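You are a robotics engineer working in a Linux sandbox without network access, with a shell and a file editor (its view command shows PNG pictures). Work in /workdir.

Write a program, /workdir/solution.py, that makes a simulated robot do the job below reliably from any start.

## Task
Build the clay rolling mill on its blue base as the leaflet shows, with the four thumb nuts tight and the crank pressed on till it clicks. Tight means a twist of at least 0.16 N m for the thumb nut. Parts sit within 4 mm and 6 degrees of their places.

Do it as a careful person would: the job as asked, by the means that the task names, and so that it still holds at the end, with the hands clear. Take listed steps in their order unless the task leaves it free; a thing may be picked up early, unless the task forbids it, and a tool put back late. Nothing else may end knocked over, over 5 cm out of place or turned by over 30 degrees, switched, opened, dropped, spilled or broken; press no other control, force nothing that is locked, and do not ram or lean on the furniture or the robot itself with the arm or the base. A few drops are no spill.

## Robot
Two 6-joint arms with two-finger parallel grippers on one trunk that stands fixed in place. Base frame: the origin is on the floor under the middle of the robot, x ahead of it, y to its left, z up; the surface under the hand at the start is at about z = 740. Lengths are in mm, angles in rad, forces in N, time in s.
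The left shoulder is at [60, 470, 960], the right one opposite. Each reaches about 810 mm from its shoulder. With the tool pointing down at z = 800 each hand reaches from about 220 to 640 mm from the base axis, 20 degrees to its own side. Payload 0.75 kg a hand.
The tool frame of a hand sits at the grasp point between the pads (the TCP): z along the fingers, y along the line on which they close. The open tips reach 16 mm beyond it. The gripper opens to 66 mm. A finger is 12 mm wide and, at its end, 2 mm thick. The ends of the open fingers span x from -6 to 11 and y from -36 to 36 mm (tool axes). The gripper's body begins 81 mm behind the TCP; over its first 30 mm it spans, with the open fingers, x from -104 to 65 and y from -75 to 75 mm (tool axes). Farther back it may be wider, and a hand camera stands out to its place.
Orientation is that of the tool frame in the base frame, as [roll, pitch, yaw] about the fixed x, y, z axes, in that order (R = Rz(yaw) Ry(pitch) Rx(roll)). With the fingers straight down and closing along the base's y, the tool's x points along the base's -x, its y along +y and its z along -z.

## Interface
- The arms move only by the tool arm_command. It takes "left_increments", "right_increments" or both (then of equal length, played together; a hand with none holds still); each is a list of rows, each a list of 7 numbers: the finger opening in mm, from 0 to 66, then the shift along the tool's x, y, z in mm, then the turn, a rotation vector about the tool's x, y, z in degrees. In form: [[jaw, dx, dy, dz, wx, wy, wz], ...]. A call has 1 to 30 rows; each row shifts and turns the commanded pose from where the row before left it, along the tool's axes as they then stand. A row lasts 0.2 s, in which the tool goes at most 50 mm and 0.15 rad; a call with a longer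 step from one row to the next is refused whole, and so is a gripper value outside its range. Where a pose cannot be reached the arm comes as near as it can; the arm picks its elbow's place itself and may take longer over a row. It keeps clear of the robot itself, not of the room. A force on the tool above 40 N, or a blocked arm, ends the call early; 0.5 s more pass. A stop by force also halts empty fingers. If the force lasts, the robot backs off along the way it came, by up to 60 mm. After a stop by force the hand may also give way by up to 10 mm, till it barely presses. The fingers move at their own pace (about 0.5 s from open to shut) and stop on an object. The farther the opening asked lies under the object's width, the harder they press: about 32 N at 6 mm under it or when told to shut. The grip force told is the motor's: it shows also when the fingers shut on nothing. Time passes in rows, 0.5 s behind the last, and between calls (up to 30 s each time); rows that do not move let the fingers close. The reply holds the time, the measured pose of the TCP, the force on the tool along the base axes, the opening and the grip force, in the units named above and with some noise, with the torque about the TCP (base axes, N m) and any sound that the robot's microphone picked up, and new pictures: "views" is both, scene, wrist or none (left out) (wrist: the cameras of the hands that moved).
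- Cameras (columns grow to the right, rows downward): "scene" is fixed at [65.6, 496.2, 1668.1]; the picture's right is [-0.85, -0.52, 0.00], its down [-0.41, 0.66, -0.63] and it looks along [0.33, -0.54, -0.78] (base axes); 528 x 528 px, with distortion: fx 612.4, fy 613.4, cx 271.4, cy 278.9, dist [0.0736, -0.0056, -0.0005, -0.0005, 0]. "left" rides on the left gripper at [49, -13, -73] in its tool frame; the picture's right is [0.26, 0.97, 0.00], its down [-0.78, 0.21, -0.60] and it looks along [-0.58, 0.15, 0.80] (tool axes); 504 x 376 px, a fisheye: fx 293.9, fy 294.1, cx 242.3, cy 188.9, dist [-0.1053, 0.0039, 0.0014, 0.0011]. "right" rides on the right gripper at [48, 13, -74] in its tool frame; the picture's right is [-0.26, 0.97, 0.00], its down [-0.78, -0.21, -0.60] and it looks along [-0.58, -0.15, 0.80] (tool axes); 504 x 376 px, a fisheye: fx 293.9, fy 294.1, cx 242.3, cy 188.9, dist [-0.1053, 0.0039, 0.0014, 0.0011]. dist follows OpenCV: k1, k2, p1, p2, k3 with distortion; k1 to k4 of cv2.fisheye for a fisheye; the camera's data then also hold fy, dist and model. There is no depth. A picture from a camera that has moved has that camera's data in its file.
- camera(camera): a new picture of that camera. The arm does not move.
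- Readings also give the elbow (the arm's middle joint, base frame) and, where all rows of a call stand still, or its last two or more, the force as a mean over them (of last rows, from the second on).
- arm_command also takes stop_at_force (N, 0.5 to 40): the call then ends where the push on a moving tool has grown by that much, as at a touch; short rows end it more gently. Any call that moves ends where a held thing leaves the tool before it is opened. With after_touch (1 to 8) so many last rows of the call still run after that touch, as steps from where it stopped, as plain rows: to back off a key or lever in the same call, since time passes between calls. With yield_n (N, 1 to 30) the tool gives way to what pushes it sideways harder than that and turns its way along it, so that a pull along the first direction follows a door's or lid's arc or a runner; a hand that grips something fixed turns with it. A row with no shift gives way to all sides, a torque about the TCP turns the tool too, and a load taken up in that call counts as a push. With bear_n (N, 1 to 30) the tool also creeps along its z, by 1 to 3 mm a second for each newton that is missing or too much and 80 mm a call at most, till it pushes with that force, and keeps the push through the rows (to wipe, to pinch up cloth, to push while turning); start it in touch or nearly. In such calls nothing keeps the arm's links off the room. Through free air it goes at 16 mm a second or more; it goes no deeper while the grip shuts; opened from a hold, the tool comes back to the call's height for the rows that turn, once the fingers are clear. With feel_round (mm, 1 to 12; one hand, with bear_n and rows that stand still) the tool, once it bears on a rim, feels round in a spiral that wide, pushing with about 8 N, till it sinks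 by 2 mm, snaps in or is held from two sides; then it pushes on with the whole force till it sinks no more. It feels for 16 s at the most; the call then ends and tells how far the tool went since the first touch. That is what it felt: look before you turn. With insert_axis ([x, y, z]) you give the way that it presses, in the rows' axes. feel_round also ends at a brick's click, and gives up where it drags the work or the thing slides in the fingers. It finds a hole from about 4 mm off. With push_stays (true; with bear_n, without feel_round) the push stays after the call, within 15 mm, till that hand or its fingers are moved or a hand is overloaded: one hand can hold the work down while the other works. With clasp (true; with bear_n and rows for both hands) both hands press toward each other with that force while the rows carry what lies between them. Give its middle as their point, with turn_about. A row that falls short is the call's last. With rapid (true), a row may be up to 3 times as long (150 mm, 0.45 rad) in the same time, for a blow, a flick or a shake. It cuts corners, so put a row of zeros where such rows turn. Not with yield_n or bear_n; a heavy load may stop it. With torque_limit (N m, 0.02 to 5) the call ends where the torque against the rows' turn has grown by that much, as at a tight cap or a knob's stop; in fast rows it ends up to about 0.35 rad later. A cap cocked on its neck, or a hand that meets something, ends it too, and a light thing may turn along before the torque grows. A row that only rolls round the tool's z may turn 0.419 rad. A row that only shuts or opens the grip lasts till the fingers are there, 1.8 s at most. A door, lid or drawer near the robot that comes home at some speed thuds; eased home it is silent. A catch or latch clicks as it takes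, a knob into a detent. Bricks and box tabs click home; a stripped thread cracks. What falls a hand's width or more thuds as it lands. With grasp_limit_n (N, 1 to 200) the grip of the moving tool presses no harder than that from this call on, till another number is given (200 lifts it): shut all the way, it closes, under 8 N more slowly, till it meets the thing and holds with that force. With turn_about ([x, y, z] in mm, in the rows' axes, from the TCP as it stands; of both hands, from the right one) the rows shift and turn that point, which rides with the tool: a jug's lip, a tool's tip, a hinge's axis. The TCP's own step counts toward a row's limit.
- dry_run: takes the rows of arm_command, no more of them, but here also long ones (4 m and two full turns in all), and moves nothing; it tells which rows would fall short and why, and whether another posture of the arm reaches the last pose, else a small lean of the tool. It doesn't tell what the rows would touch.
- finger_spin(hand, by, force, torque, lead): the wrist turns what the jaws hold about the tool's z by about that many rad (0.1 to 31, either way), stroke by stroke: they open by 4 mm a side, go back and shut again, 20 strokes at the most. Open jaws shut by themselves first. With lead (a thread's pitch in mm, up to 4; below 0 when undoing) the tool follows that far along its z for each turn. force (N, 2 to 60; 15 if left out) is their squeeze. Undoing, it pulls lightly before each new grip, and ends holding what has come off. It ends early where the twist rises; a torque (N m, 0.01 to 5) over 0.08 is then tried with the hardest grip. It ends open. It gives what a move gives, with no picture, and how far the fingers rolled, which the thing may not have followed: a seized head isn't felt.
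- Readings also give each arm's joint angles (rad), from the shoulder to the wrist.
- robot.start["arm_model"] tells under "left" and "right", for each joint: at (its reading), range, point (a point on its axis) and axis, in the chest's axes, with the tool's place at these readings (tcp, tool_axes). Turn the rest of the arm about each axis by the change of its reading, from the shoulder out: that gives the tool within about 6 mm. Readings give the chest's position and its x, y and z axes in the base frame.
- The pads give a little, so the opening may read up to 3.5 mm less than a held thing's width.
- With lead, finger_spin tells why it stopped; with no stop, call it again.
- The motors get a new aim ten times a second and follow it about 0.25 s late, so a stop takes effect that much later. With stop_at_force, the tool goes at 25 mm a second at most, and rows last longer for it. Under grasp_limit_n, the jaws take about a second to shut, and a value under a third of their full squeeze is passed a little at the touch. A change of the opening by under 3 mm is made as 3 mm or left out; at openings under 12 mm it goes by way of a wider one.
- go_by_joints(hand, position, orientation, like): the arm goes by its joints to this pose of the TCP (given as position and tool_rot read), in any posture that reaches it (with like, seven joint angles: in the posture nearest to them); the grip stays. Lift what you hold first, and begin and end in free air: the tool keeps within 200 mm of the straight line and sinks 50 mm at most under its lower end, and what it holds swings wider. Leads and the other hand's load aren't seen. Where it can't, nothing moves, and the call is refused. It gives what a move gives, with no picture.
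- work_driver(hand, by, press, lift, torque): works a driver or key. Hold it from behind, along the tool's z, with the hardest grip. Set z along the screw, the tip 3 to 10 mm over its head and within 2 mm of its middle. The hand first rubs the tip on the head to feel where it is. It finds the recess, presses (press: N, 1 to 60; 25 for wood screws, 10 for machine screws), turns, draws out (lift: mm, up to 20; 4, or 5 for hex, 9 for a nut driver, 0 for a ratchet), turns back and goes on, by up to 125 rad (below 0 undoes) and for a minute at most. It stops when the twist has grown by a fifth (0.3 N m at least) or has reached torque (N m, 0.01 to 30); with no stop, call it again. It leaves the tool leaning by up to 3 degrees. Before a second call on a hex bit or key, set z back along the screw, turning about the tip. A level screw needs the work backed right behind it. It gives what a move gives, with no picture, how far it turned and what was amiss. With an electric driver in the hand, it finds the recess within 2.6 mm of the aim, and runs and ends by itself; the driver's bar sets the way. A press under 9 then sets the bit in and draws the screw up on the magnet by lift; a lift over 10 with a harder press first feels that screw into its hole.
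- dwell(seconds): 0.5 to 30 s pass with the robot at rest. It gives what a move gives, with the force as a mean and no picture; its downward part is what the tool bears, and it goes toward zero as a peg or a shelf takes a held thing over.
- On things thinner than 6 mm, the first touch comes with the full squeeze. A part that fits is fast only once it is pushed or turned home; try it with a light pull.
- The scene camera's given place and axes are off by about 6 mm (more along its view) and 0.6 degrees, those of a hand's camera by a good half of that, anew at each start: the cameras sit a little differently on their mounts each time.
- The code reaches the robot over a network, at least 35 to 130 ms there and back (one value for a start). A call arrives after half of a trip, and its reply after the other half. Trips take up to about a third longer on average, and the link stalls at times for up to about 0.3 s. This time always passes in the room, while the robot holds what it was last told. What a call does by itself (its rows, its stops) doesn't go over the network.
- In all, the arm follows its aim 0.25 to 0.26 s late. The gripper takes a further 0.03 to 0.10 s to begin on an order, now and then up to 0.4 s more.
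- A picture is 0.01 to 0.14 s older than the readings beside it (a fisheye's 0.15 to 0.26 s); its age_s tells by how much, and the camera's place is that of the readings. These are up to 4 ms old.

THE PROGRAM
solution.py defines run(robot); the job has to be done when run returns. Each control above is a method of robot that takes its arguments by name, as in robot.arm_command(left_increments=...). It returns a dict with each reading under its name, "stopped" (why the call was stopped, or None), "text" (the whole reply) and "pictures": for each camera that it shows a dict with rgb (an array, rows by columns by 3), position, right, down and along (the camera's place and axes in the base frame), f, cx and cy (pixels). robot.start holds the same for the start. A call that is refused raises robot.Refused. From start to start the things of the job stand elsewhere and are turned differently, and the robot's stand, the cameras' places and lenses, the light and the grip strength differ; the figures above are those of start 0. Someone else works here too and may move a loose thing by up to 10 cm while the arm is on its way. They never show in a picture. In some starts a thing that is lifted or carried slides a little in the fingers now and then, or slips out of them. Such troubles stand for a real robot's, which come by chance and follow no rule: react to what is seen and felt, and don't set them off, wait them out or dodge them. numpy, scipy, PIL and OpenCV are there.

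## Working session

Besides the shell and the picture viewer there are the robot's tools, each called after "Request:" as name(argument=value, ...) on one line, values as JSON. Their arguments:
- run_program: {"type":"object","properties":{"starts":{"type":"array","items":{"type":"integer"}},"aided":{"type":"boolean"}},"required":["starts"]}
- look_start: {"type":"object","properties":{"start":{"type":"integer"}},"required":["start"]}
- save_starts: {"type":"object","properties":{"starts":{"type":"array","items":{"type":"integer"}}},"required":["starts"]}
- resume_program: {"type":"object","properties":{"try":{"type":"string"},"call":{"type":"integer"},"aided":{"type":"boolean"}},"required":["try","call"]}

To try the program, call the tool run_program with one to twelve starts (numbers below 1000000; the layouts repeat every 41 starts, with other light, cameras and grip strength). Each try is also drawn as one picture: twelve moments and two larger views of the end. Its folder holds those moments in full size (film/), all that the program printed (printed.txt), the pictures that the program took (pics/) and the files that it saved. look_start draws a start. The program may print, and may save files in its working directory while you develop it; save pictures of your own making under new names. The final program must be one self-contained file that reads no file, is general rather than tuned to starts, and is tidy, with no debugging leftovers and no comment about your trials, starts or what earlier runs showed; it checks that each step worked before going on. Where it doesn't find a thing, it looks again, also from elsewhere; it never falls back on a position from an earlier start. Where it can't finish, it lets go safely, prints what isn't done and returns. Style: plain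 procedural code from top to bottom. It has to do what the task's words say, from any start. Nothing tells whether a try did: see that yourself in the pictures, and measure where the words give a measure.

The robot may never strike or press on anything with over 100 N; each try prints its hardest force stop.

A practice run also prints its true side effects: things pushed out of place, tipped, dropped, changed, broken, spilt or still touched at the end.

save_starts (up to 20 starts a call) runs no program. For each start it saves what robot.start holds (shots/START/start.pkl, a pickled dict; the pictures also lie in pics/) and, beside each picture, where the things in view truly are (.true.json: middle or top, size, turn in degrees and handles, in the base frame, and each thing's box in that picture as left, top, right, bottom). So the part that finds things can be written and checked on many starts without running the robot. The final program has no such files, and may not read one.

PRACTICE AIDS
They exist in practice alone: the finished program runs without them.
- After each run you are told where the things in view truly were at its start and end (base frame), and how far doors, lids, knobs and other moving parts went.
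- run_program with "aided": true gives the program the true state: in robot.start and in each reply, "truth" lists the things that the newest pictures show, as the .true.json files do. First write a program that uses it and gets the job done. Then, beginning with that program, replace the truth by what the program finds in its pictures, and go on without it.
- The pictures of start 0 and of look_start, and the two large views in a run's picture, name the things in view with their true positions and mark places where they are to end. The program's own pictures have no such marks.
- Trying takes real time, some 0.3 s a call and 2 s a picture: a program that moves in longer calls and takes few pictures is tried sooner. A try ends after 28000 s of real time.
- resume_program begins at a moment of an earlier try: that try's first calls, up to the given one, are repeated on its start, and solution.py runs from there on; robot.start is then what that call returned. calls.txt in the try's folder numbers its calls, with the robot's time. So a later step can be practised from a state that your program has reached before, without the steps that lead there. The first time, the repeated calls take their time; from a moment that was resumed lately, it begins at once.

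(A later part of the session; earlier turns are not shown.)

```bash
cd /workdir && cat dev/src/d_*.py dev/src/ef_*.py
```

```text
# ---------------------------------------------------------------- the kit's shapes

def box(x, y, z, colour=None):
    low, high = np.array([x, y, z], float).T
    return Record(form="box", a=low, b=high, colour=colour)


def rod(a, b, r, colour=None):
    return Record(form="rod", a=np.array(a, float), b=np.array(b, float), r=r, colour=colour)


def across(n):
    u = unit(np.cross(n, X if abs(n[0]) < 0.8 else Y))
    return u, np.cross(n, u)


def line(a, b, gap=3.0):
    """Points on an edge, each with the edge's direction."""
    a, b = np.array(a, float), np.array(b, float)
    count = max(2, round(norm(b - a) / gap))
    return np.c_[a + (np.arange(count)[:, None] + 0.5) / count * (b - a), np.tile(unit(b - a), (count, 1))]


def ring(centre, n, r, gap=3.0):
    u, v = across(n)
    angle = np.linspace(0, 2 * np.pi, max(12, int(6.3 * r / gap)), endpoint=False)[:, None]
    return np.c_[centre + r * (np.cos(angle) * u + np.sin(angle) * v), np.cos(angle) * v - np.sin(angle) * u]


def edges_of(solid):
    if solid.form == "rod":
        return np.vstack([ring(end, unit(solid.b - solid.a), solid.r) for end in (solid.a, solid.b)])
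    corners = [np.where(high, solid.b, solid.a) for high in product((0, 1), repeat=3)]
    return np.vstack([line(corners[k], corners[k | bit]) for k in range(8) for bit in (1, 2, 4) if not k & bit])


def skin_of(solid, gap=5.0):
    """Points on the faces of a solid."""
    if solid.form == "rod":
        n = unit(solid.b - solid.a)
        rings = [ring(c, n, solid.r, gap) for c in line(solid.a, solid.b, gap)[:, :3]]
        rings += [ring(c, n, 0.7 * solid.r, gap) for c in (solid.a, solid.b)]
        return np.vstack(rings)[:, :3]
    marks = [line(X * a, X * b, gap)[:, 0] for a, b in zip(solid.a, solid.b)]
    return np.array([p for k in range(3) for p in product(*marks[:k], (solid.a[k], solid.b[k]), *marks[k + 1:])])


def distance(solids, P):
    """Distance of each point from the nearest of the solids; below zero inside."""
    nearest = np.full(len(P), 1e3)
    for s in solids:
        if s.form == "box":
            out = np.maximum(s.a - P, P - s.b)
        else:
            n, Q = unit(s.b - s.a), P - (s.a + s.b) / 2
            out = np.c_[np.abs(Q @ n) - norm(s.b - s.a) / 2, np.linalg.norm(Q - np.outer(Q @ n, n), axis=1) - s.r]
        nearest = np.minimum(nearest, np.linalg.norm(np.maximum(out, 0), axis=1) + np.minimum(out.max(1), 0))
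    return nearest


def make_kind(name, count, solids, marks=(), lies=0.0, period=np.pi):
    """marks: edges of holes; lies: height of its origin when at rest; period: turn after which it looks alike."""
    kind = Record(name=name, count=count, solids=solids, lies=lies, period=period, twin=None)
    kind.rims = [edges_of(s)[:, :3] for s in solids]
    kind.edges = np.vstack([edges_of(s) for s in solids] + list(marks))
    skins = [skin_of(s) for s in solids]
    kind.skin = np.vstack(skins)
    kind.paint = np.concatenate([[s.colour or ""] * len(p) for s, p in zip(solids, skins)])
    kind.cloud = np.vstack(kind.rims + skins)
    kind.middle = (kind.cloud.min(0) + kind.cloud.max(0)) / 2
    kind.radius = np.linalg.norm(kind.cloud - kind.middle, axis=1).max()
    kind.colour = solids[0].colour
    return kind


PLATE, STUD_TOP, STUD_X, STUD_Y, POCKET_X = 16.0, 126.0, 27.0, 66.2, 45.0
PAIR = (-1, 1)


def make_block(name, height, colour, groove=None):
    """groove: the height of the groove for a roller's journal, if only the top or the bottom has one."""
    holes = [ring(np.array([s * STUD_X, 0, height]), Z, 4.8, 2) for s in PAIR]
    kind = make_kind(name, 2, [box((-39, 39), (-10, 10), (0.9, height), colour)], holes)
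    if groove is not None:
        inward = np.sign(height / 2 - groove)
        strips = [([(y, groove) for y in (-4, 0, 4)], -inward * Z)]
        strips += [([(s * 10, groove + inward * z) for z in (1.5, 2.2, 3)], s * Y) for s in PAIR]
        kind.strips = [(np.array([(x, y, z) for y, z in rows for x in range(-8, 9)]), n) for rows, n in strips]
        kind.twin = spin(X * np.pi, Z * height / 2)
    return kind


def make_roller(name, journal, colour):
    solids = [rod((0, -54.5, 0), (0, 54.5, 0), 16, colour), rod((0, 0.6 - journal, 0), (0, 77.4, 0), 4.9)]
    return make_kind(name, 1, solids, lies=22.0, period=np.pi if journal == 78 else 2 * np.pi)


POCKET = [(-10.6, -30.7), (10.6, -30.7), (10.6, 30.7), (-10.6, 30.7)]
BASE = make_kind("base", 1, [box((-75, 75), (-90, 90), (3, PLATE), "blue")] + [
    rod((s * STUD_X, t * STUD_Y, PLATE), (s * STUD_X, t * STUD_Y, STUD_TOP - 3), 3.8) for s in PAIR for t in PAIR], [
    line((s * POCKET_X + a[0], a[1], PLATE), (s * POCKET_X + b[0], b[1], PLATE))
    for s in PAIR for a, b in zip(POCKET, POCKET[1:] + POCKET)])
BEARING = make_block("bearing block", 30, "black", groove=30)
SPACER = make_block("spacer", 37, "red")
CAP = make_block("cap", 30, "yellow", groove=0)
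IDLER = make_roller("idle roller", 78, "white")
DRIVER = make_roller("drive roller", 98, "green")
DRIVER.twin = spin(Z * np.pi)
LONG_END = Record(edges=np.zeros((0, 6)), solids=[rod(Y * -83, Y * -96, 4.8)])
BOARD = make_kind("feed board", 2, [
    box((-26, 26), (-52, 52), (49, 54), "wood"), box((-9.5, 9.5), (-29.5, 29.5), (0, 49), "wood"),
    box((-26, 26), (-52, -44.3), (54, 70), "wood"), box((-26, 26), (44.3, 52), (54, 70), "wood")])
NUT = make_kind("thumb nut", 4, [rod(Z * 6.5, Z * 17.8, 12.5, "yellow"), rod(Z * 0.9, Z * 6.5, 8.3, "yellow")],
                [ring(Z * 17.8, Z, 4, 2)], period=0.1)
CRANK = make_kind("crank", 1, [
    rod((45.5, -24.5, 0), (45.5, -52.5, 0), 10.2, "orange"), rod((0, -0.4, 0), (0, -16, 0), 10.8, "black"),
    box((-9.5, 55), (-23.6, -16.3), (-9.3, 9.3), "black")], [ring(np.zeros(3), Y, 5.5, 2)], lies=11.0, period=2 * np.pi)
KINDS = [BASE, BOARD, DRIVER, IDLER, SPACER, CAP, CRANK, BEARING, NUT]
# The wooden rest is placed from the rollers that lie on it.
REST = make_kind("roller rest", 1, [box((-57, 57), (-36, 36), (0, 6), "wood"),
                                    *(box((-55, 55), y, (6, 12), "wood") for y in ((-36, -25), (25, 36)))])

# One finger, from its pad outward, as two convex pieces.
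FINGER = [np.array([(9.5, -0.5, 17.5), (-2, -0.5, 17.5), (9.5, 2.5, 17.5), (-28, 6, -56), (-28, 24, -56),
                    (19, 0, -38), (20.5, 26, -38)]),
          np.array([(x, y, z) for y in (3.5, 25.5) for x, z in (
              (19, -36), (24.5, -39.5), (27, -46), (26.5, -53), (23, -75), (-28, -75), (-28, -55))])]



# ---------------------------------------------------------------- things that have fallen

def stray_colour(job, view, kind):
    """Where a picture shows a kind's colour that no known thing accounts for, and where known things cover it."""
    own, covered = np.zeros((2, *view.free.shape), bool)
    for thing in job.things:
        own |= silhouette(view, thing.kind, inverse(view.camera) @ place_of(thing), kind.colour)
        covered |= silhouette(view, thing.kind, inverse(view.camera) @ place_of(thing))
    colour = (view.colours[kind.colour] & view.free & ~grow(own, 3)).astype(np.uint8)
    return cv2.morphologyEx(colour, cv2.MORPH_OPEN, np.ones((3, 3))) > 0, covered | ~view.free


def stray_places(job, view, kind):
    """The places on the table where such patches show that are about as large as a thing of this kind."""
    _, _, stats, centres = cv2.connectedComponentsWithStats(stray_colour(job, view, kind)[0].astype(np.uint8))
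    places = []
    for area, uv in zip(stats[1:, cv2.CC_STAT_AREA], centres[1:]):
        p = on_plane(view, uv, TABLE + 15)
        far = norm(p - view.camera[:3, 3])
        fitting = 0.2 < area * (far / view.lens["f"] / kind.radius) ** 2 < 6
        on_table = job.bare[np.linalg.norm(GRID - p, axis=1) < 40].any() or norm(p - spot(job.base)) < 130
        if fitting and far < 450 and on_table and abs(p[1]) < 500 and in_work_area(job, p[None]):
            places.append(p)
    return places


def colour_votes(views, P):
    """For each point, how far the pictures agree that it belongs to a stray patch."""
    return sum(pixels(view.votes, project(view.lens, apply(inverse(view.camera), P.reshape(-1, 3))))
               for view in views).reshape(P.shape[:-1])


def fall_guesses(kind, p, views):
    """Poses near p that lie within the stray patches: for each stance some flat on the table and some propped up."""
    space = np.array(list(product(range(-70, 71, 4), range(-70, 71, 4), range(2, 130, 4)))) + [*p[:2], TABLE]
    votes = colour_votes(views, space)
    best = space[np.argmax(votes - np.linalg.norm(space - p, axis=1) / 150)]
    centre = np.vstack([best, space[(votes > 1.5) & (np.linalg.norm(space - best, axis=1) < 1.5 * kind.radius)]]).mean(0)
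    skin = kind.skin[kind.paint == kind.colour]
    middle, random, guesses = skin.mean(0), np.random.default_rng(0), []
    skin = random.choice(skin - middle, 90)
    for stance, propped in product(kind.stances, (False, True)):
        R = np.array([turn(Z * yaw) @ stance.pose[:3, :3] for yaw in np.arange(0, stance.period, 24 * DEG)])
        c = np.tile([*centre[:2], centre[2] if propped else TABLE + apply(stance.pose, middle)[2]], (len(R), 1))
        for spread in np.geomspace(9, 0.7, 18):
            steps = spread * random.normal(size=(len(R), 14, 6)) * [1, 1, propped, 0.6 * propped, 0.6 * propped, 1]
            steps[:, 0] = 0
            turns = Rotation.from_rotvec(steps[..., 3:].reshape(-1, 3) / max(kind.radius, 40)).as_matrix()
            R, c = turns.reshape(len(R), -1, 3, 3) @ R[:, None], c[:, None] + steps[..., :3]
            P = skin @ R.swapaxes(2, 3) + c[:, :, None]
            score = colour_votes(views, P).mean(2) - np.maximum(0, TABLE - P[..., 2].min(2)) / 10
            R, c, score = (a[np.arange(len(a)), score.argmax(1)] for a in (R, c, score))
        guesses += [(frame(R[k], c[k]) @ shift(-middle), propped) for k in np.argsort(-score)[:3]]
    return guesses


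def likeness(view, kind, result):
    """How well a fit explains a picture: by its edges, and by the stray patch that it covers."""
    shape = silhouette(view, kind, result.C, kind.colour) & (view.votes != 0)
    patch = (view.votes > 0) & grow(shape, 8)
    return result.support + result.agreement + 2 * (shape & patch).sum() / max(1, (shape | patch).sum())


def try_guess(job, kind, T, propped, shots, keep=False):
    """Fits a new thing at T to several pictures, and tells how well that went. Unless it is kept, nothing changes."""
    before = job.doubt, [arm.errors for arm in job.arms], [thing.pose for thing in job.things]
    thing, merits = add_thing(job, kind, T, 3, 5), [0.0]
    loosen(job, thing, (0, 0, 3 * propped), (6 * propped, 6 * propped, 0))
    for arm, reply, view in shots:
        take_readings(arm, reply)
        arm.slopes = None
        result = fit(job, view, arm, thing)
        if convincing(result):
            merits.append(likeness(view, kind, result) - 0.12 * propped)
            if keep:
                accept(job, view, arm, thing, result)
            else:
                commit(job, absorb(job, arm, thing, result, np.zeros(len(job.doubt))))
    if not keep:
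        forget(job, thing)
        job.doubt = before[0]
        for arm, errors in zip(job.arms, before[1]):
            arm.errors, arm.slopes = errors, None
        for other, pose in zip(job.things, before[2]):
            other.pose = pose
    return sum(merits)


def find_fallen(job, kind, p, shots):
    """Finds out afresh, from several close pictures, how a thing near p lies: on any side, and on anything."""
    for thing in of_kind(job, kind):
        if thing.carrier is None and (thing.doubtful or thing.missed) and norm(middle_of(thing) - p) < 30 + kind.radius:
            forget(job, thing)
    for _, _, view in shots:
        colour, covered = stray_colour(job, view, kind)
        away = cv2.distanceTransform((~colour).astype(np.uint8), cv2.DIST_L2, 3)
        view.votes = np.where(colour, 1, np.where(covered, 0, -np.minimum(away / 5, 2)))
    tried = [(try_guess(job, kind, *guess, shots), guess) for guess in fall_guesses(kind, p, [view for _, _, view in shots])]
    score, guess = max(tried, key=lambda t: t[0] + 0.1 * t[1][0][2, 2])
    if score > 5:
        try_guess(job, kind, *guess, shots, keep=True)
        job.things[-1].doubtful = False
    note_reply(job, job.reply)
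```

```bash
cd /workdir && sed -n 1,330p dev/src/e_see.py
```

```text
# ---------------------------------------------------------------- pictures

def project(lens, P):
    r = np.hypot(P[:, 0], P[:, 1]) + 1e-9
    angle = np.minimum(np.arctan2(r, P[:, 2]), 1.35)
    bent = angle * np.polyval([*lens["dist"][::-1], 1], angle ** 2) / r
    return np.c_[lens["cx"] + lens["f"] * bent * P[:, 0], lens["cy"] + lens["fy"] * bent * P[:, 1]]


def ray(lens, uv):
    v = (uv - np.array([lens["cx"], lens["cy"]])) / [lens["f"], lens["fy"]]
    angles = np.linspace(0, 1.35, 200)
    angle = np.interp(norm(v), angles * np.polyval([*lens["dist"][::-1], 1], angles ** 2), angles)
    return np.r_[np.sin(angle) * unit(v), np.cos(angle)]


def pixels(image, uv):
    """Values at these pixels; zero outside the picture."""
    u, v = np.round(uv).astype(int).T
    inside = (u >= 0) & (v >= 0) & (u < image.shape[1]) & (v < image.shape[0])
    return np.where(inside, image[v * inside, u * inside], np.zeros(1, image.dtype))


def fill(image, uv):
    cv2.fillConvexPoly(image, cv2.convexHull(np.round(uv * 4).astype(np.int32)), 1, shift=2)


def grow(mask, by):
    return cv2.dilate(mask.astype(np.uint8), np.ones((2 * by + 1, 2 * by + 1), np.uint8)) > 0


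def open_view(picture):
    smooth = cv2.GaussianBlur(picture["rgb"].astype(np.float32), (0, 0), 0.7)
    red, green, blue = np.moveaxis(16 * np.sqrt(smooth + 8), 2, 0)
    v, u = np.mgrid[:smooth.shape[0], :smooth.shape[1]]
    free = (u > 2) & (v > 2) & (u < u.max() - 2) & (v < v.max() - 2)
    free &= np.hypot(u - picture["cx"], v - picture["cy"]) < 262
    tones = np.dstack([(red + green + blue) / 3, 1.3 * (red - green), 1.1 * (blue - (red + green) / 2)])
    return Record(lens=picture, smooth=smooth, tones=tones, free=free)


def hide_fingers(view, arm):
    mask = np.zeros(view.free.shape, np.uint8)
    for side, piece in product(PAIR, FINGER):
        corners = apply(inverse(arm.mount), (piece + Y * arm.gap / 2) * [1, side, 1])
        for k in range(len(corners)):
            for other in corners[:k]:
                fill(mask, project(view.lens, np.vstack([np.linspace(corners[k], other, 4), corners.mean(0)])))
    view.free &= ~grow(mask, 2)


def sort_colours(view, arm):
    """Masks of the kit's colours, judged against the grey of the table."""
    image = cv2.GaussianBlur(view.smooth, (0, 0), 0.7) + 4
    sample = image[view.free][::5]
    tint = np.log(sample / sample[:, 1:2]) - np.log(arm.grey / arm.grey[1])
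    table = sample[(np.abs(tint).max(1) < (0.06 if arm.knows_grey else 0.2)) & (sample[:, 1] > 55)]
    if len(table) > 600:
        arm.grey, arm.knows_grey = np.median(table, 0), True
    red, light, blue = np.moveaxis(np.log(image / arm.grey), 2, 0)
    red, blue = red - light, blue - light
    view.tints = np.dstack([red, blue, light])
    hue, strength = np.arctan2(blue, red) / DEG, np.hypot(red, blue)

    def tinted(low, high, least):
        return (hue > low) & (hue < high) & (strength > least)

    view.colours = {
        "blue": tinted(108, 160, 0.1), "green": tinted(-160, -115, 0.15), "red": tinted(-22, 12, 0.35),
        "orange": tinted(-46, -24, 0.3) | tinted(-65, -24, 0.66), "yellow": tinted(-110, -67, 0.25),
        "wood": tinted(-67, -47, 0.22) & (strength < 0.66), "black": (strength < 0.16) & (light < -0.45),
        "white": (strength < 0.15) & (light > 0.2), "grey": (strength < 0.08) & (light > -0.6) & (light < 0.25)}
    view.shades = {**view.colours, "white": (strength < 0.22) & (light > -0.35), "black": (strength < 0.2) & (light < -0.2)}


def hidden(solids, eye, P):
    """Which of the points lie behind or in one of the solids."""
    d = P - eye
    d[np.abs(d) < 1e-9] = 1e-9
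    result = np.zeros(len(P), bool)
    for s in solids:
        if s.form == "box":
            t0, t1 = (s.a + 0.15 - eye) / d, (s.b - 0.15 - eye) / d
            enter, leave = np.minimum(t0, t1).max(1), np.maximum(t0, t1).min(1)
        else:
            n = unit(s.b - s.a)
            along, speed = (eye - s.a) @ n, d @ n + 1e-9
            off, drift = eye - s.a - along * n, d - speed[:, None] * n
            a, b = (drift ** 2).sum(1) + 1e-9, drift @ off
            root = np.sqrt(np.maximum(b * b - a * (off @ off - (s.r - 0.15) ** 2), 0))
            t0, t1 = (0.15 - along) / speed, (norm(s.b - s.a) - 0.15 - along) / speed
            enter = np.maximum((-b - root) / a, np.minimum(t0, t1))
            leave = np.minimum((-b + root) / a, np.maximum(t0, t1))
        result |= (enter < leave) & (enter < 1) & (leave > 0)
    return result


def in_sight(view, kind, C, P, others):
    """Which points of a thing at C, in the camera's frame, the picture can show."""
    Q = apply(C, P)
    seen = (Q[:, 2] > 10) & pixels(view.free, project(view.lens, Q))
    seen[seen] = ~hidden(kind.solids, inverse(C)[:3, 3], P[seen])
    for other, back in others:
        seen[seen] = ~hidden(other.solids, back[:3, 3], apply(back, Q[seen]))
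    return seen


def outline(kind, eye):
    edges = [kind.edges]
    for s in kind.solids:
        if s.form == "rod":
            n = unit(s.b - s.a)
            out = eye - s.a - n * (n @ (eye - s.a))
            sine = s.r / norm(out)
            for side in PAIR if sine < 0.95 else ():
                flank = s.r * (unit(out) * sine + side * np.cross(n, unit(out)) * np.sqrt(1 - sine ** 2))
                edges.append(line(s.a + flank, s.b + flank))
    return np.vstack(edges)


def silhouette(view, kind, C, colour=None):
    mask = np.zeros(view.free.shape, np.uint8)
    for solid, rim in zip(kind.solids, kind.rims):
        Q = apply(C, rim)
        if colour in (None, solid.colour) and (Q[:, 2] > 5).any():
            fill(mask, project(view.lens, Q[Q[:, 2] > 5]))
    return mask > 0


def edge_points(view, C, edges):
    """Pixels of edge points, the normals there, and how a step of the thing shifts them along these."""
    P = edges[:, :3]
    uv = project(view.lens, apply(C, P))
    slopes = np.stack([(project(view.lens, apply(C, P + 0.01 * axis)) - uv) / 0.01 for axis in (X, Y, Z)], 2)
    along = np.einsum("nij,nj->ni", slopes, edges[:, 3:])
    normal = along[:, ::-1] * [1, -1] / (np.linalg.norm(along, axis=1)[:, None] + 1e-9)
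    J = np.einsum("ni,nij->nj", normal, slopes)
    return uv, normal, np.c_[J, np.cross(P, J)]


def find_edges(view, uv, normal, span):
    """How far along its normal each point's edge lies, and how clear it is."""
    gap = 0.5 if span < 8 else 1.0
    steps = np.arange(-span - 2 * gap, span + 2.01 * gap, gap)
    profile = 0
    for aside in (-1.5, 0, 1.5):
        at = (uv + aside * normal[:, ::-1] * [1, -1])[:, None] + steps[:, None] * normal[:, None]
        profile = profile + cv2.remap(view.tones, at.astype(np.float32), None, cv2.INTER_LINEAR,
                                      borderMode=cv2.BORDER_REPLICATE) / 3
    slope = np.linalg.norm(profile[:, 2:] - profile[:, :-2], axis=2) / (2 * gap)
    before, here, after, steps = slope[:, :-2], slope[:, 1:-1], slope[:, 2:], steps[2:-2]
    score = np.sqrt(here) * (here >= before) * (here >= after) * np.exp(-0.5 * (steps / (0.8 * span)) ** 2)
    best = np.arange(len(uv)), score.argmax(1)
    a, b, c = before[best], here[best], after[best]
    offset = steps[best[1]] + gap * np.clip(0.5 * (a - c) / np.minimum(a - 2 * b + c, -1e-6), -0.5, 0.5)
    return offset, np.clip((b - 1.2) / 4, 0, 1) * (score[best] > 0)


def find_mount(arm, pictures):
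    """The hand camera's true place on the gripper, from the edges of the open fingers in the mean of its pictures."""
    picture = {**pictures[-1], "rgb": np.mean([p["rgb"] for p in pictures], 0)}
    given = frame(np.array([picture["right"], picture["down"], picture["along"]]).T, picture["position"])
    given = from_step(to_step(inverse(arm.read) @ given))
    finger = np.vstack([line((-4.18, 0.9, 8), (-23.84, 6.36, -46), 2.5), line((7.9, 0.08, 16.9), (2.6, 0.08, 16.9), 0.9),
                        line((10, 5.06, 10), (16.02, 18.03, -20), 1.7)]) + np.r_[Y * arm.gap / 2, 0, 0, 0]
    edges = np.vstack([finger, finger * [1, -1, 1, 1, -1, 1]])
    view, firmness, best = open_view(picture), np.diag(np.r_[[3.0] * 3, [0.004] * 3] ** -2), (-1, None)
    for guess in product(range(-6, 7, 4), range(-6, 7, 4), range(-15, 16, 5)):
        step = np.r_[given[:3, :3] @ guess, 0, 0, 0]
        for span in (16, 14, 10, 8, 6, 4, 3, 2, 2):
            uv, normal, J = edge_points(view, inverse(given) @ from_step(step), edges)
            offset, weight = find_edges(view, uv, normal, span)
            weight *= pixels(view.free, uv) / (1 + (4 * offset / span) ** 2)
            step += np.linalg.solve(J.T @ (weight[:, None] * J) + firmness, J.T @ (weight * offset) - firmness @ step)
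        if weight.sum() > best[0]:
            best = weight.sum(), step
    return inverse(from_step(best[1])) @ given


# ---------------------------------------------------------------- where things are
#
# One Kalman filter holds the errors of both arms and the poses of all things. A thing's pose is
# kept relative to what carries it: the table, an arm or the base.

ARM_STATE = len(ARM_SPREAD)
GRID = np.array(list(product(np.arange(150, 800, 10), np.arange(-600, 610, 10), [TABLE])))


def slot(job, item):
    if item.kind is None:
        first = ARM_STATE * (item is job.arms[1])
        return slice(first, first + ARM_STATE)
    first = 2 * ARM_STATE + 6 * [t is item for t in job.things].index(True)
    return slice(first, first + 6)


def place_of(item):
    if item is None:
        return np.eye(4)
    return true_pose(item) if item.kind is None else place_of(item.carrier) @ item.pose


def spot(item):
    return place_of(item)[:3, 3]


def middle_of(thing):
    return apply(place_of(thing), thing.kind.middle)


def loosen(job, thing, mm, degrees, afresh=False, axes=None):
    """Widens what is known of a thing's pose, by these spreads along and about the room's axes or the given ones."""
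    own, T = slot(job, thing), place_of(thing)
    if afresh:
        job.doubt[own], job.doubt[:, own] = 0, 0
    axes = adjoint(inverse(T) @ (shift(T[:3, 3]) if axes is None else axes))
    axes = axes * np.r_[np.ones(3) * mm, np.ones(3) * degrees * DEG]
    job.doubt[own, own] += axes @ axes.T


def put_on_table(job, thing, T, mm, degrees):
    thing.carrier, thing.pose = None, T
    give = 1.5 if thing.kind in (IDLER, DRIVER, CRANK) else 0.15 if T[2, 2] > 0.99 else 0.7
    loosen(job, thing, (mm, mm, give), (give, give, degrees), afresh=True)


def add_thing(job, kind, T, mm, degrees):
    strayed = job.base is not None
    thing = Record(kind=kind, seen=0, missed=0, seen_at=-1, shown=0.0, votes=0.0, moves=0, lay=T, number=job.count,
                   strayed=strayed, doubtful=strayed)
    job.count += 1
    job.things.append(thing)
    job.doubt = np.pad(job.doubt, (0, 6))
    put_on_table(job, thing, T, mm, degrees)
    return thing


def forget(job, thing):
    if thing.seen:
        job.last_place[thing.kind.name] = spot(thing)
    own = slot(job, thing)
    job.doubt = np.delete(np.delete(job.doubt, own, 0), own, 1)
    job.things = [t for t in job.things if t is not thing]


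def adjoint(T):
    R = T[:3, :3]
    return np.block([[R, np.cross(T[:3, 3], R.T).T], [np.zeros((3, 3)), R]])


def turn_round(job, thing, twin):
    """Takes a thing to lie the other way round, which is known as well as the first."""
    own, A = slot(job, thing), adjoint(inverse(twin))
    thing.pose, job.doubt[own] = thing.pose @ twin, A @ job.doubt[own]
    job.doubt[:, own] = job.doubt[:, own] @ A.T


def sensitivity(job, item):
    """How the filter's state moves an arm's tool or a thing, in its own axes."""
    A = np.zeros((6, len(job.doubt)))
    if item.kind is None:
        if item.slopes is None:
            back = inverse(true_pose(item))
            item.slopes = np.array([to_step(back @ true_pose(item, None, item.errors + 1e-5 * e)) / 1e-5
                                    for e in np.eye(ARM_STATE)]).T
        A[:, slot(job, item)] = item.slopes
        return A
    A[:, slot(job, item)] = np.eye(6)
    return A if item.carrier is None else A + adjoint(inverse(item.pose)) @ sensitivity(job, item.carrier)


def expect(job, arm, thing):
    """A thing's pose in the camera, its sensitivity and its covariance."""
    T = inverse(true_pose(arm)) @ place_of(thing)
    A = sensitivity(job, thing) - adjoint(inverse(T)) @ sensitivity(job, arm)
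    floor = np.diag(np.r_[[0.25] * 3, [0.25 / thing.kind.radius] * 3] ** 2)
    return inverse(arm.mount) @ T, A, A @ job.doubt @ A.T + floor


def best_shift(view, shape, colour, span):
    """The shift in the picture that lays a shape best over a colour's mask, and how well it lies there."""
    x, y, w, h = cv2.boundingRect(shape.astype(np.uint8))
    if w == 0:
        return np.zeros(2), -1.0
    pad = span + 4
    window = np.pad(colour, pad)[y:y + h + 2 * pad, x:x + w + 2 * pad] - 0.4
    window *= np.pad(view.free, pad)[y:y + h + 2 * pad, x:x + w + 2 * pad]
    shape = np.pad(shape[y:y + h, x:x + w], 4)
    stencil = (1.5 * shape - 0.5 * grow(shape, 4)) / shape.sum()
    score = cv2.matchTemplate(window.astype(np.float32), stencil.astype(np.float32), cv2.TM_CCORR)
    _, best, _, at = cv2.minMaxLoc(score - 0.03 * ((np.indices(score.shape) / span - 1) ** 2).sum(0))
    return np.array(at, float) - span, best


def colour_share(view, kind, C, others, shape, masks):
    """The share of a thing's visible faces that has its colour."""
    thin = len(kind.skin) // 1000 * 2 + 1
    P, paint = kind.skin[::thin], kind.paint[::thin]
    uv = project(view.lens, apply(C, P))
    seen = in_sight(view, kind, C, P, others) & (paint != "") & pixels(~grow(~shape, 1), uv)
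    hits = sum(pixels(masks[c], uv[seen & (paint == c)]).sum() for c in set(paint[seen]))
    return hits / max(1, seen.sum())


def fit(job, view, arm, thing):
    """Fits a thing's edges to the picture, starting from where it is expected."""
    kind = thing.kind
    C0, A, S = expect(job, arm, thing)
    middle, camera, others = apply(C0, kind.middle), inverse(true_pose(arm) @ arm.mount), []
    for other in job.things:
        C = camera @ place_of(other)
        centre = apply(C, other.kind.middle)
        wide = sum(np.arcsin(min(1, k.radius / norm(c))) for k, c in ((kind, middle), (other.kind, centre)))
        if other is not thing and unit(centre) @ unit(middle) > np.cos(wide):
            others.append((other.kind, inverse(C)))
    step, C, edges = np.zeros(6), C0, None
    for lap in range(20):
        if lap % 3 == 0:
            edges = outline(kind, inverse(C)[:3, 3])
            edges = edges[in_sight(view, kind, C, edges[:, :3], others)]
            if len(edges) < 14:
                return None
        uv, normal, J = edge_points(view, C, edges)
        if lap == 0:
            unsure = np.percentile(np.sqrt(np.einsum("ni,ij,nj->n", J, S, J)), 85)
            span = np.clip(2 * unsure + 1.5, 2, 14)
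        if lap == 0 and unsure > 3 and thing.carrier is None:
            shape = silhouette(view, kind, C, kind.colour)
            offset = normal @ best_shift(view, shape, view.colours[kind.colour], int(min(3 * unsure, 45)))[0]
```

```bash
cd /workdir && sed -n 331,620p dev/src/e_see.py
```

```text
            weight = np.full(len(uv), 0.05)
        else:
            offset, clear = find_edges(view, uv, normal, span)
            weight = clear / (1 + (3 * offset / span) ** 2) / (0.3 * span) ** 2
        H = J.T @ (weight[:, None] * J)
        evidence = J.T @ (weight * offset) + H @ step
        pull = np.linalg.solve(np.eye(6) + H @ S, evidence)
        moved, step = np.abs(J @ (S @ pull - step)).max(), S @ pull
        C = C0 @ from_step(step)
        if lap > 0 and span == 2 and moved < 0.15:
            break
        if lap > 0 and (moved < 0.08 * span or lap % 4 == 0):
            span = max(0.68 * span, 2)
    shape = silhouette(view, kind, C)
    rim = ~(pixels(shape, uv + 2.5 * normal) & pixels(shape, uv - 2.5 * normal))
    rim = rim if rim.sum() > 8 else np.ones(len(uv), bool)
    whole = ~hidden(kind.solids, inverse(C)[:3, 3], kind.edges[:, :3])
    met, masks = (np.abs(offset) < 1.3) & (clear > 0.3), view.shades if thing.seen else view.colours
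    return Record(C=C, H=H, slope=evidence - H @ step, others=others, surprise=np.sqrt(step @ pull), shape=shape,
                  range=norm(middle), share=colour_share(view, kind, C, others, shape, masks),
                  support=met[rim].mean(), agreement=met.mean(),
                  shown=in_sight(view, kind, C, kind.edges[whole, :3], others).mean())


def absorb(job, arm, thing, result, change):
    """Adds what one fit says to the change that the filter's state still has to make."""
    C, A, S = expect(job, arm, thing)
    gain = job.doubt @ A.T @ np.linalg.inv(np.eye(6) + result.H @ S)
    job.doubt = job.doubt - gain @ result.H @ A @ job.doubt
    job.doubt = (job.doubt + job.doubt.T) / 2
    return change + gain @ (result.slope + result.H @ (to_step(inverse(C) @ result.C) - A @ change))


def commit(job, change):
    for arm in job.arms:
        arm.errors, arm.slopes = arm.errors + change[slot(job, arm)], None
    for thing in job.things:
        thing.pose = thing.pose @ from_step(change[slot(job, thing)])


def fade(job, arm):
    """The passing part of an arm's error is lost as the arm moves on."""
    mm, degrees = apart(arm.faded_at, arm.read)
    keep, last = 0.85 * np.exp(-(mm + 3 * degrees) / 80), slot(job, arm).stop
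    own = slice(last - 6, last)
    arm.errors[-6:] *= keep
    job.doubt[own] *= keep
    job.doubt[:, own] *= keep
    job.doubt[own, own] += (1 - keep ** 2) * np.diag(ARM_SPREAD[-6:] ** 2)
    arm.faded_at, arm.slopes = arm.read, None
    return own, keep


def convincing(result, strict=False):
    if result is None:
        return False
    if strict:
        return result.share > 0.6 and result.support > 0.72 and result.shown > 0.5 and result.surprise < 5
    plain = result.share > 0.7 and result.support > 0.85
    return result.share > 0.4 and result.support > 0.55 and result.shown > 0.12 and result.surprise < (8 if plain else 5.5)


def accept(job, view, arm, thing, result):
    commit(job, absorb(job, arm, thing, result, np.zeros(len(job.doubt))))
    view.fits.append((thing, result))
    thing.seen, thing.missed, thing.seen_at = thing.seen + 1, 0, job.looks
    view.known |= grow(result.shape, 2)
    may_be_turned = thing.kind is DRIVER or thing.kind.twin is not None and thing.strayed and result.range < 260
    if may_be_turned and thing.carrier is None:
        thing.votes += journal_vote(view, result) if thing.kind is DRIVER else groove_vote(view, thing.kind, result)
        if thing.votes < 0:
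            thing.votes *= -1
            turn_round(job, thing, thing.kind.twin)


def fit_loosely(job, view, arm, thing, mm, degrees):
    """Tries whether a thing has been shifted a little; if it is not found so, nothing changes."""
    before = job.doubt.copy()
    loosen(job, thing, (mm, mm, 0), (0, 0, degrees))
    result = fit(job, view, arm, thing)
    if convincing(result, strict=True):
        return result
    job.doubt = before
    return None


def track(job, view, arm, thing):
    result = fit(job, view, arm, thing)
    thing.shown = 0.0 if result is None else result.shown
    if thing is job.base and thing.shown > 0.12 and refit(job, view, arm, thing, [thing.pose], (7, 7, 0), (0, 0, 3), rival=result):
        return
    in_view = thing.shown > 0.55 and result.range < 480
    if in_view and not convincing(result) and thing.carrier is None:
        result = fit_loosely(job, view, arm, thing, 6, 8) or result
    if convincing(result):
        accept(job, view, arm, thing, result)
    elif in_view and thing.carrier is None:
        thing.missed += 2 if result.share < 0.25 else 1
        if thing is not job.base and thing.missed >= min(thing.seen, 2 if result.range < 260 else 3):
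            forget(job, thing)
    elif result is not None and result.share > 0.4:
        view.known |= grow(result.shape, 2)


def merit(result):
    return result.support + 0.3 * min(result.share, 0.9) + min(result.shown, 0.3) if convincing(result) else 0


def refit(job, view, arm, thing, guesses, mm, degrees, axes=None, rival=None):
    """Unless the picture plainly bears out a thing's pose, tries these others, with that spread, and keeps the best."""
    rivals = [rival] + [result for other, result in view.fits if other is thing]
    best = max(max(map(merit, rivals)) + 0.08, 1.2), thing.pose, None
    if best[0] > 1.5:
        return False
    before = job.doubt.copy()
    loosen(job, thing, mm, degrees, axes=axes)
    for guess in guesses:
        thing.pose = guess
        result = fit(job, view, arm, thing)
        if merit(result) > best[0]:
            best = merit(result), guess, result
    _, thing.pose, result = best
    if result is None:
        job.doubt = before
    else:
        accept(job, view, arm, thing, result)
    return result is not None


def on_plane(view, uv, height):
    eye, direction = view.camera[:3, 3], view.camera[:3, :3] @ ray(view.lens, uv)
    return eye + direction * (height - eye[2]) / min(direction[2], -0.05)


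def in_work_area(job, P):
    far = np.where(np.abs(P[:, 1] - job.leaflet[1]) < 220, job.leaflet[0] + 20, 740)
    return ((P[:, 0] > job.edge - 25) & (P[:, 0] < far) & (np.abs(P[:, 1]) < 640)).all()


def first_guess(view, kind, colour, seed, p):
    """The upright pose near p that best covers the patch of colour at the seed."""
    core, best = kind.rims[0].mean(0), (0.33, None)
    span = int(0.6 * kind.radius * view.lens["f"] / norm(p - view.camera[:3, 3])) + 3
    for yaw in np.arange(0, kind.period, 12 * DEG):
        T = frame(turn(Z * yaw), p) @ shift(-core)
        offset, score = best_shift(view, silhouette(view, kind, inverse(view.camera) @ T, kind.colour), colour, span)
        if kind is CRANK:
            hub = silhouette(view, kind, inverse(view.camera) @ T, "black")
            score += best_shift(view, hub, view.colours["black"], 3)[1] - 0.3
        if score > best[0]:
            best = score, shift(on_plane(view, seed + offset, p[2]) - p) @ T
    return best[1]


def discover(job, view, arm, kind):
    """Looks for upright things of a kind in those patches of its colour that nothing known explains."""
    colour = view.colours[kind.colour] & view.free & ~view.known
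    depth = cv2.distanceTransform(cv2.morphologyEx(colour.astype(np.uint8), cv2.MORPH_CLOSE, np.ones((3, 3))),
                                  cv2.DIST_L2, 3)
    for _ in range(25):
        _, thick, _, seed = cv2.minMaxLoc(depth)
        if thick < 2.5:
            return
        cv2.circle(depth, seed, int(2 * thick + 8), 0, -1)
        p = on_plane(view, seed, TABLE + kind.lies + kind.rims[0][:, 2].mean())
        scale = view.lens["f"] / norm(p - view.camera[:3, 3])
        if not in_work_area(job, p[None]) or scale < 0.6 or not 0.1 * kind.radius < thick / scale < kind.radius + 5:
            continue
        T = first_guess(view, kind, colour, seed, p)
        if T is None or not in_work_area(job, apply(T, kind.rims[0])):
            continue
        clashing = [t for t in job.things if t.kind is not REST and distance(
            kind.solids, apply(inverse(T) @ place_of(t), t.kind.skin)).min() < -4]
        if any(t.seen_at == job.looks or t.carrier is not None or t is job.base
               for t in clashing if t.kind.radius > 0.5 * kind.radius):
            continue
        thing = add_thing(job, kind, T, 4, 7)
        result = fit(job, view, arm, thing)
        if not convincing(result, strict=True) or not stands_out(view, kind, result.shape):
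            forget(job, thing)
            continue
        loosen(job, thing, (25, 25, 0), (0, 0, 6))
        accept(job, view, arm, thing, result)
        depth[view.known] = 0
        for other in clashing:
            if other.carrier is None:
                forget(job, other)


def stands_out(view, kind, shape):
    """Whether a shape lies on the bare table and its colour ends with it."""
    around = grow(shape, 8) & ~grow(shape, 3) & view.free & ~view.known
    return (view.colours["grey"][around].sum() > 0.4 * around.sum()
            and view.colours[kind.colour][around].sum() < 0.25 * around.sum())


def journal_vote(view, result):
    """How much better the drive roller's long journal shows where it is expected than at the other end."""
    clearness = []
    for C in result.C, result.C @ DRIVER.twin:
        edges = outline(LONG_END, inverse(C)[:3, 3])
        edges = edges[in_sight(view, DRIVER, C, edges[:, :3], result.others)]
        if len(edges) < 8:
            return 0.0
        clearness.append(find_edges(view, *edge_points(view, C, edges)[:2], 2)[1].mean())
    return clearness[0] - clearness[1]


def groove_vote(view, kind, result):
    """How far the light and shade of a block's groove show where they are expected, and not on its other side."""
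    vote = 0.0
    for (sign, C), (P, normal) in product(((1, result.C), (-1, result.C @ kind.twin)), kind.strips):
        if normal @ unit(inverse(C)[:3, 3] - P.mean(0)) > 0.3 and in_sight(view, kind, C, P, result.others).all():
            light = pixels(view.tints[..., 2], project(view.lens, apply(C, P))).reshape(3, -1)
            vote += sign * np.clip(np.log(np.ptp(np.median(light, 0)) / 0.22 + 0.01), -1, 1)
    return vote


def study(job, arm, picture):
    """Brings all that is known up to date with one picture of a hand's camera."""
    fade(job, arm)
    job.looks += 1
    view = open_view(picture)
    view.known, view.fits = np.zeros_like(view.free), []
    hide_fingers(view, arm)
    sort_colours(view, arm)
    for thing in sorted(job.things, key=lambda t: (t.carrier is not None, t.missed, -t.kind.radius)):
        if thing.kind is not REST:
            track(job, view, arm, thing)
    for kind in KINDS:
        view.camera = true_pose(arm) @ arm.mount
        if not of_kind(job, BASE) if kind is BASE else arm.knows_base and wanted(job, kind):
            discover(job, view, arm, kind)
        arm.knows_base |= any(t.seen_at == job.looks for t in of_kind(job, BASE))
    return view


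def of_kind(job, kind):
    return sorted((t for t in job.things if t.kind is kind), key=lambda t: (t.missed - t.seen))


def stance_of(thing):
    ups = [(place_of(thing) @ S)[2, :3] for S in thing.kind.alike]
    return max(thing.kind.stances, key=lambda stance: (ups @ stance.pose[2, :3]).max())


def upright(thing):
    return frame(turn(Z * heading(thing.pose)), [*thing.pose[:2, 3], TABLE + thing.kind.lies])


def study_all(job, replies):
    """Works through the first pictures twice, and after each pass solves for arms and things at once."""
    for trust in (1.0, 0.25):
        job.things, job.doubt, views = [], np.diag(np.tile(trust * ARM_SPREAD, 2) ** 2), []
        for arm, reply in replies:
            take_readings(arm, reply)
            views.append(study(job, arm, reply["pictures"][arm.name]))
        for _ in range(4):
            job.doubt = np.pad(np.diag(np.tile(ARM_SPREAD, 2) ** 2), (0, 6 * len(job.things)))
            change = np.zeros(len(job.doubt))
            for arm in job.arms:
                arm.errors[-6:] = 0
                change[slot(job, arm)] = -arm.errors
            for thing in job.things:
                put_on_table(job, thing, upright(thing), 60, 20)
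            for (arm, reply), view in zip(replies, views):
                take_readings(arm, reply)
                passing, keep = fade(job, arm)
                change[passing] *= keep
                for thing, result in view.fits:
                    if known(job, thing) and apart(expect(job, arm, thing)[0], result.C)[1] < 20:
                        change = absorb(job, arm, thing, result, change)
            commit(job, change)
    for (arm, reply), view in zip(replies, views):
        take_readings(arm, reply)
        map_table(job, arm, view)


def map_table(job, arm, view):
    """Counts for each place on the table how often it was in sight, and how often it was bare."""
    P = apply(inverse(true_pose(arm) @ arm.mount), GRID)
    uv = project(view.lens, P)
    watched = (P[:, 2] > 10) & (np.linalg.norm(P, axis=1) < 480) & pixels(view.free & ~view.known, uv)
    job.watched += watched
    job.bare += watched & pixels(view.colours["grey"], uv)


def known(job, thing):
    return any(t is thing for t in job.things)
```

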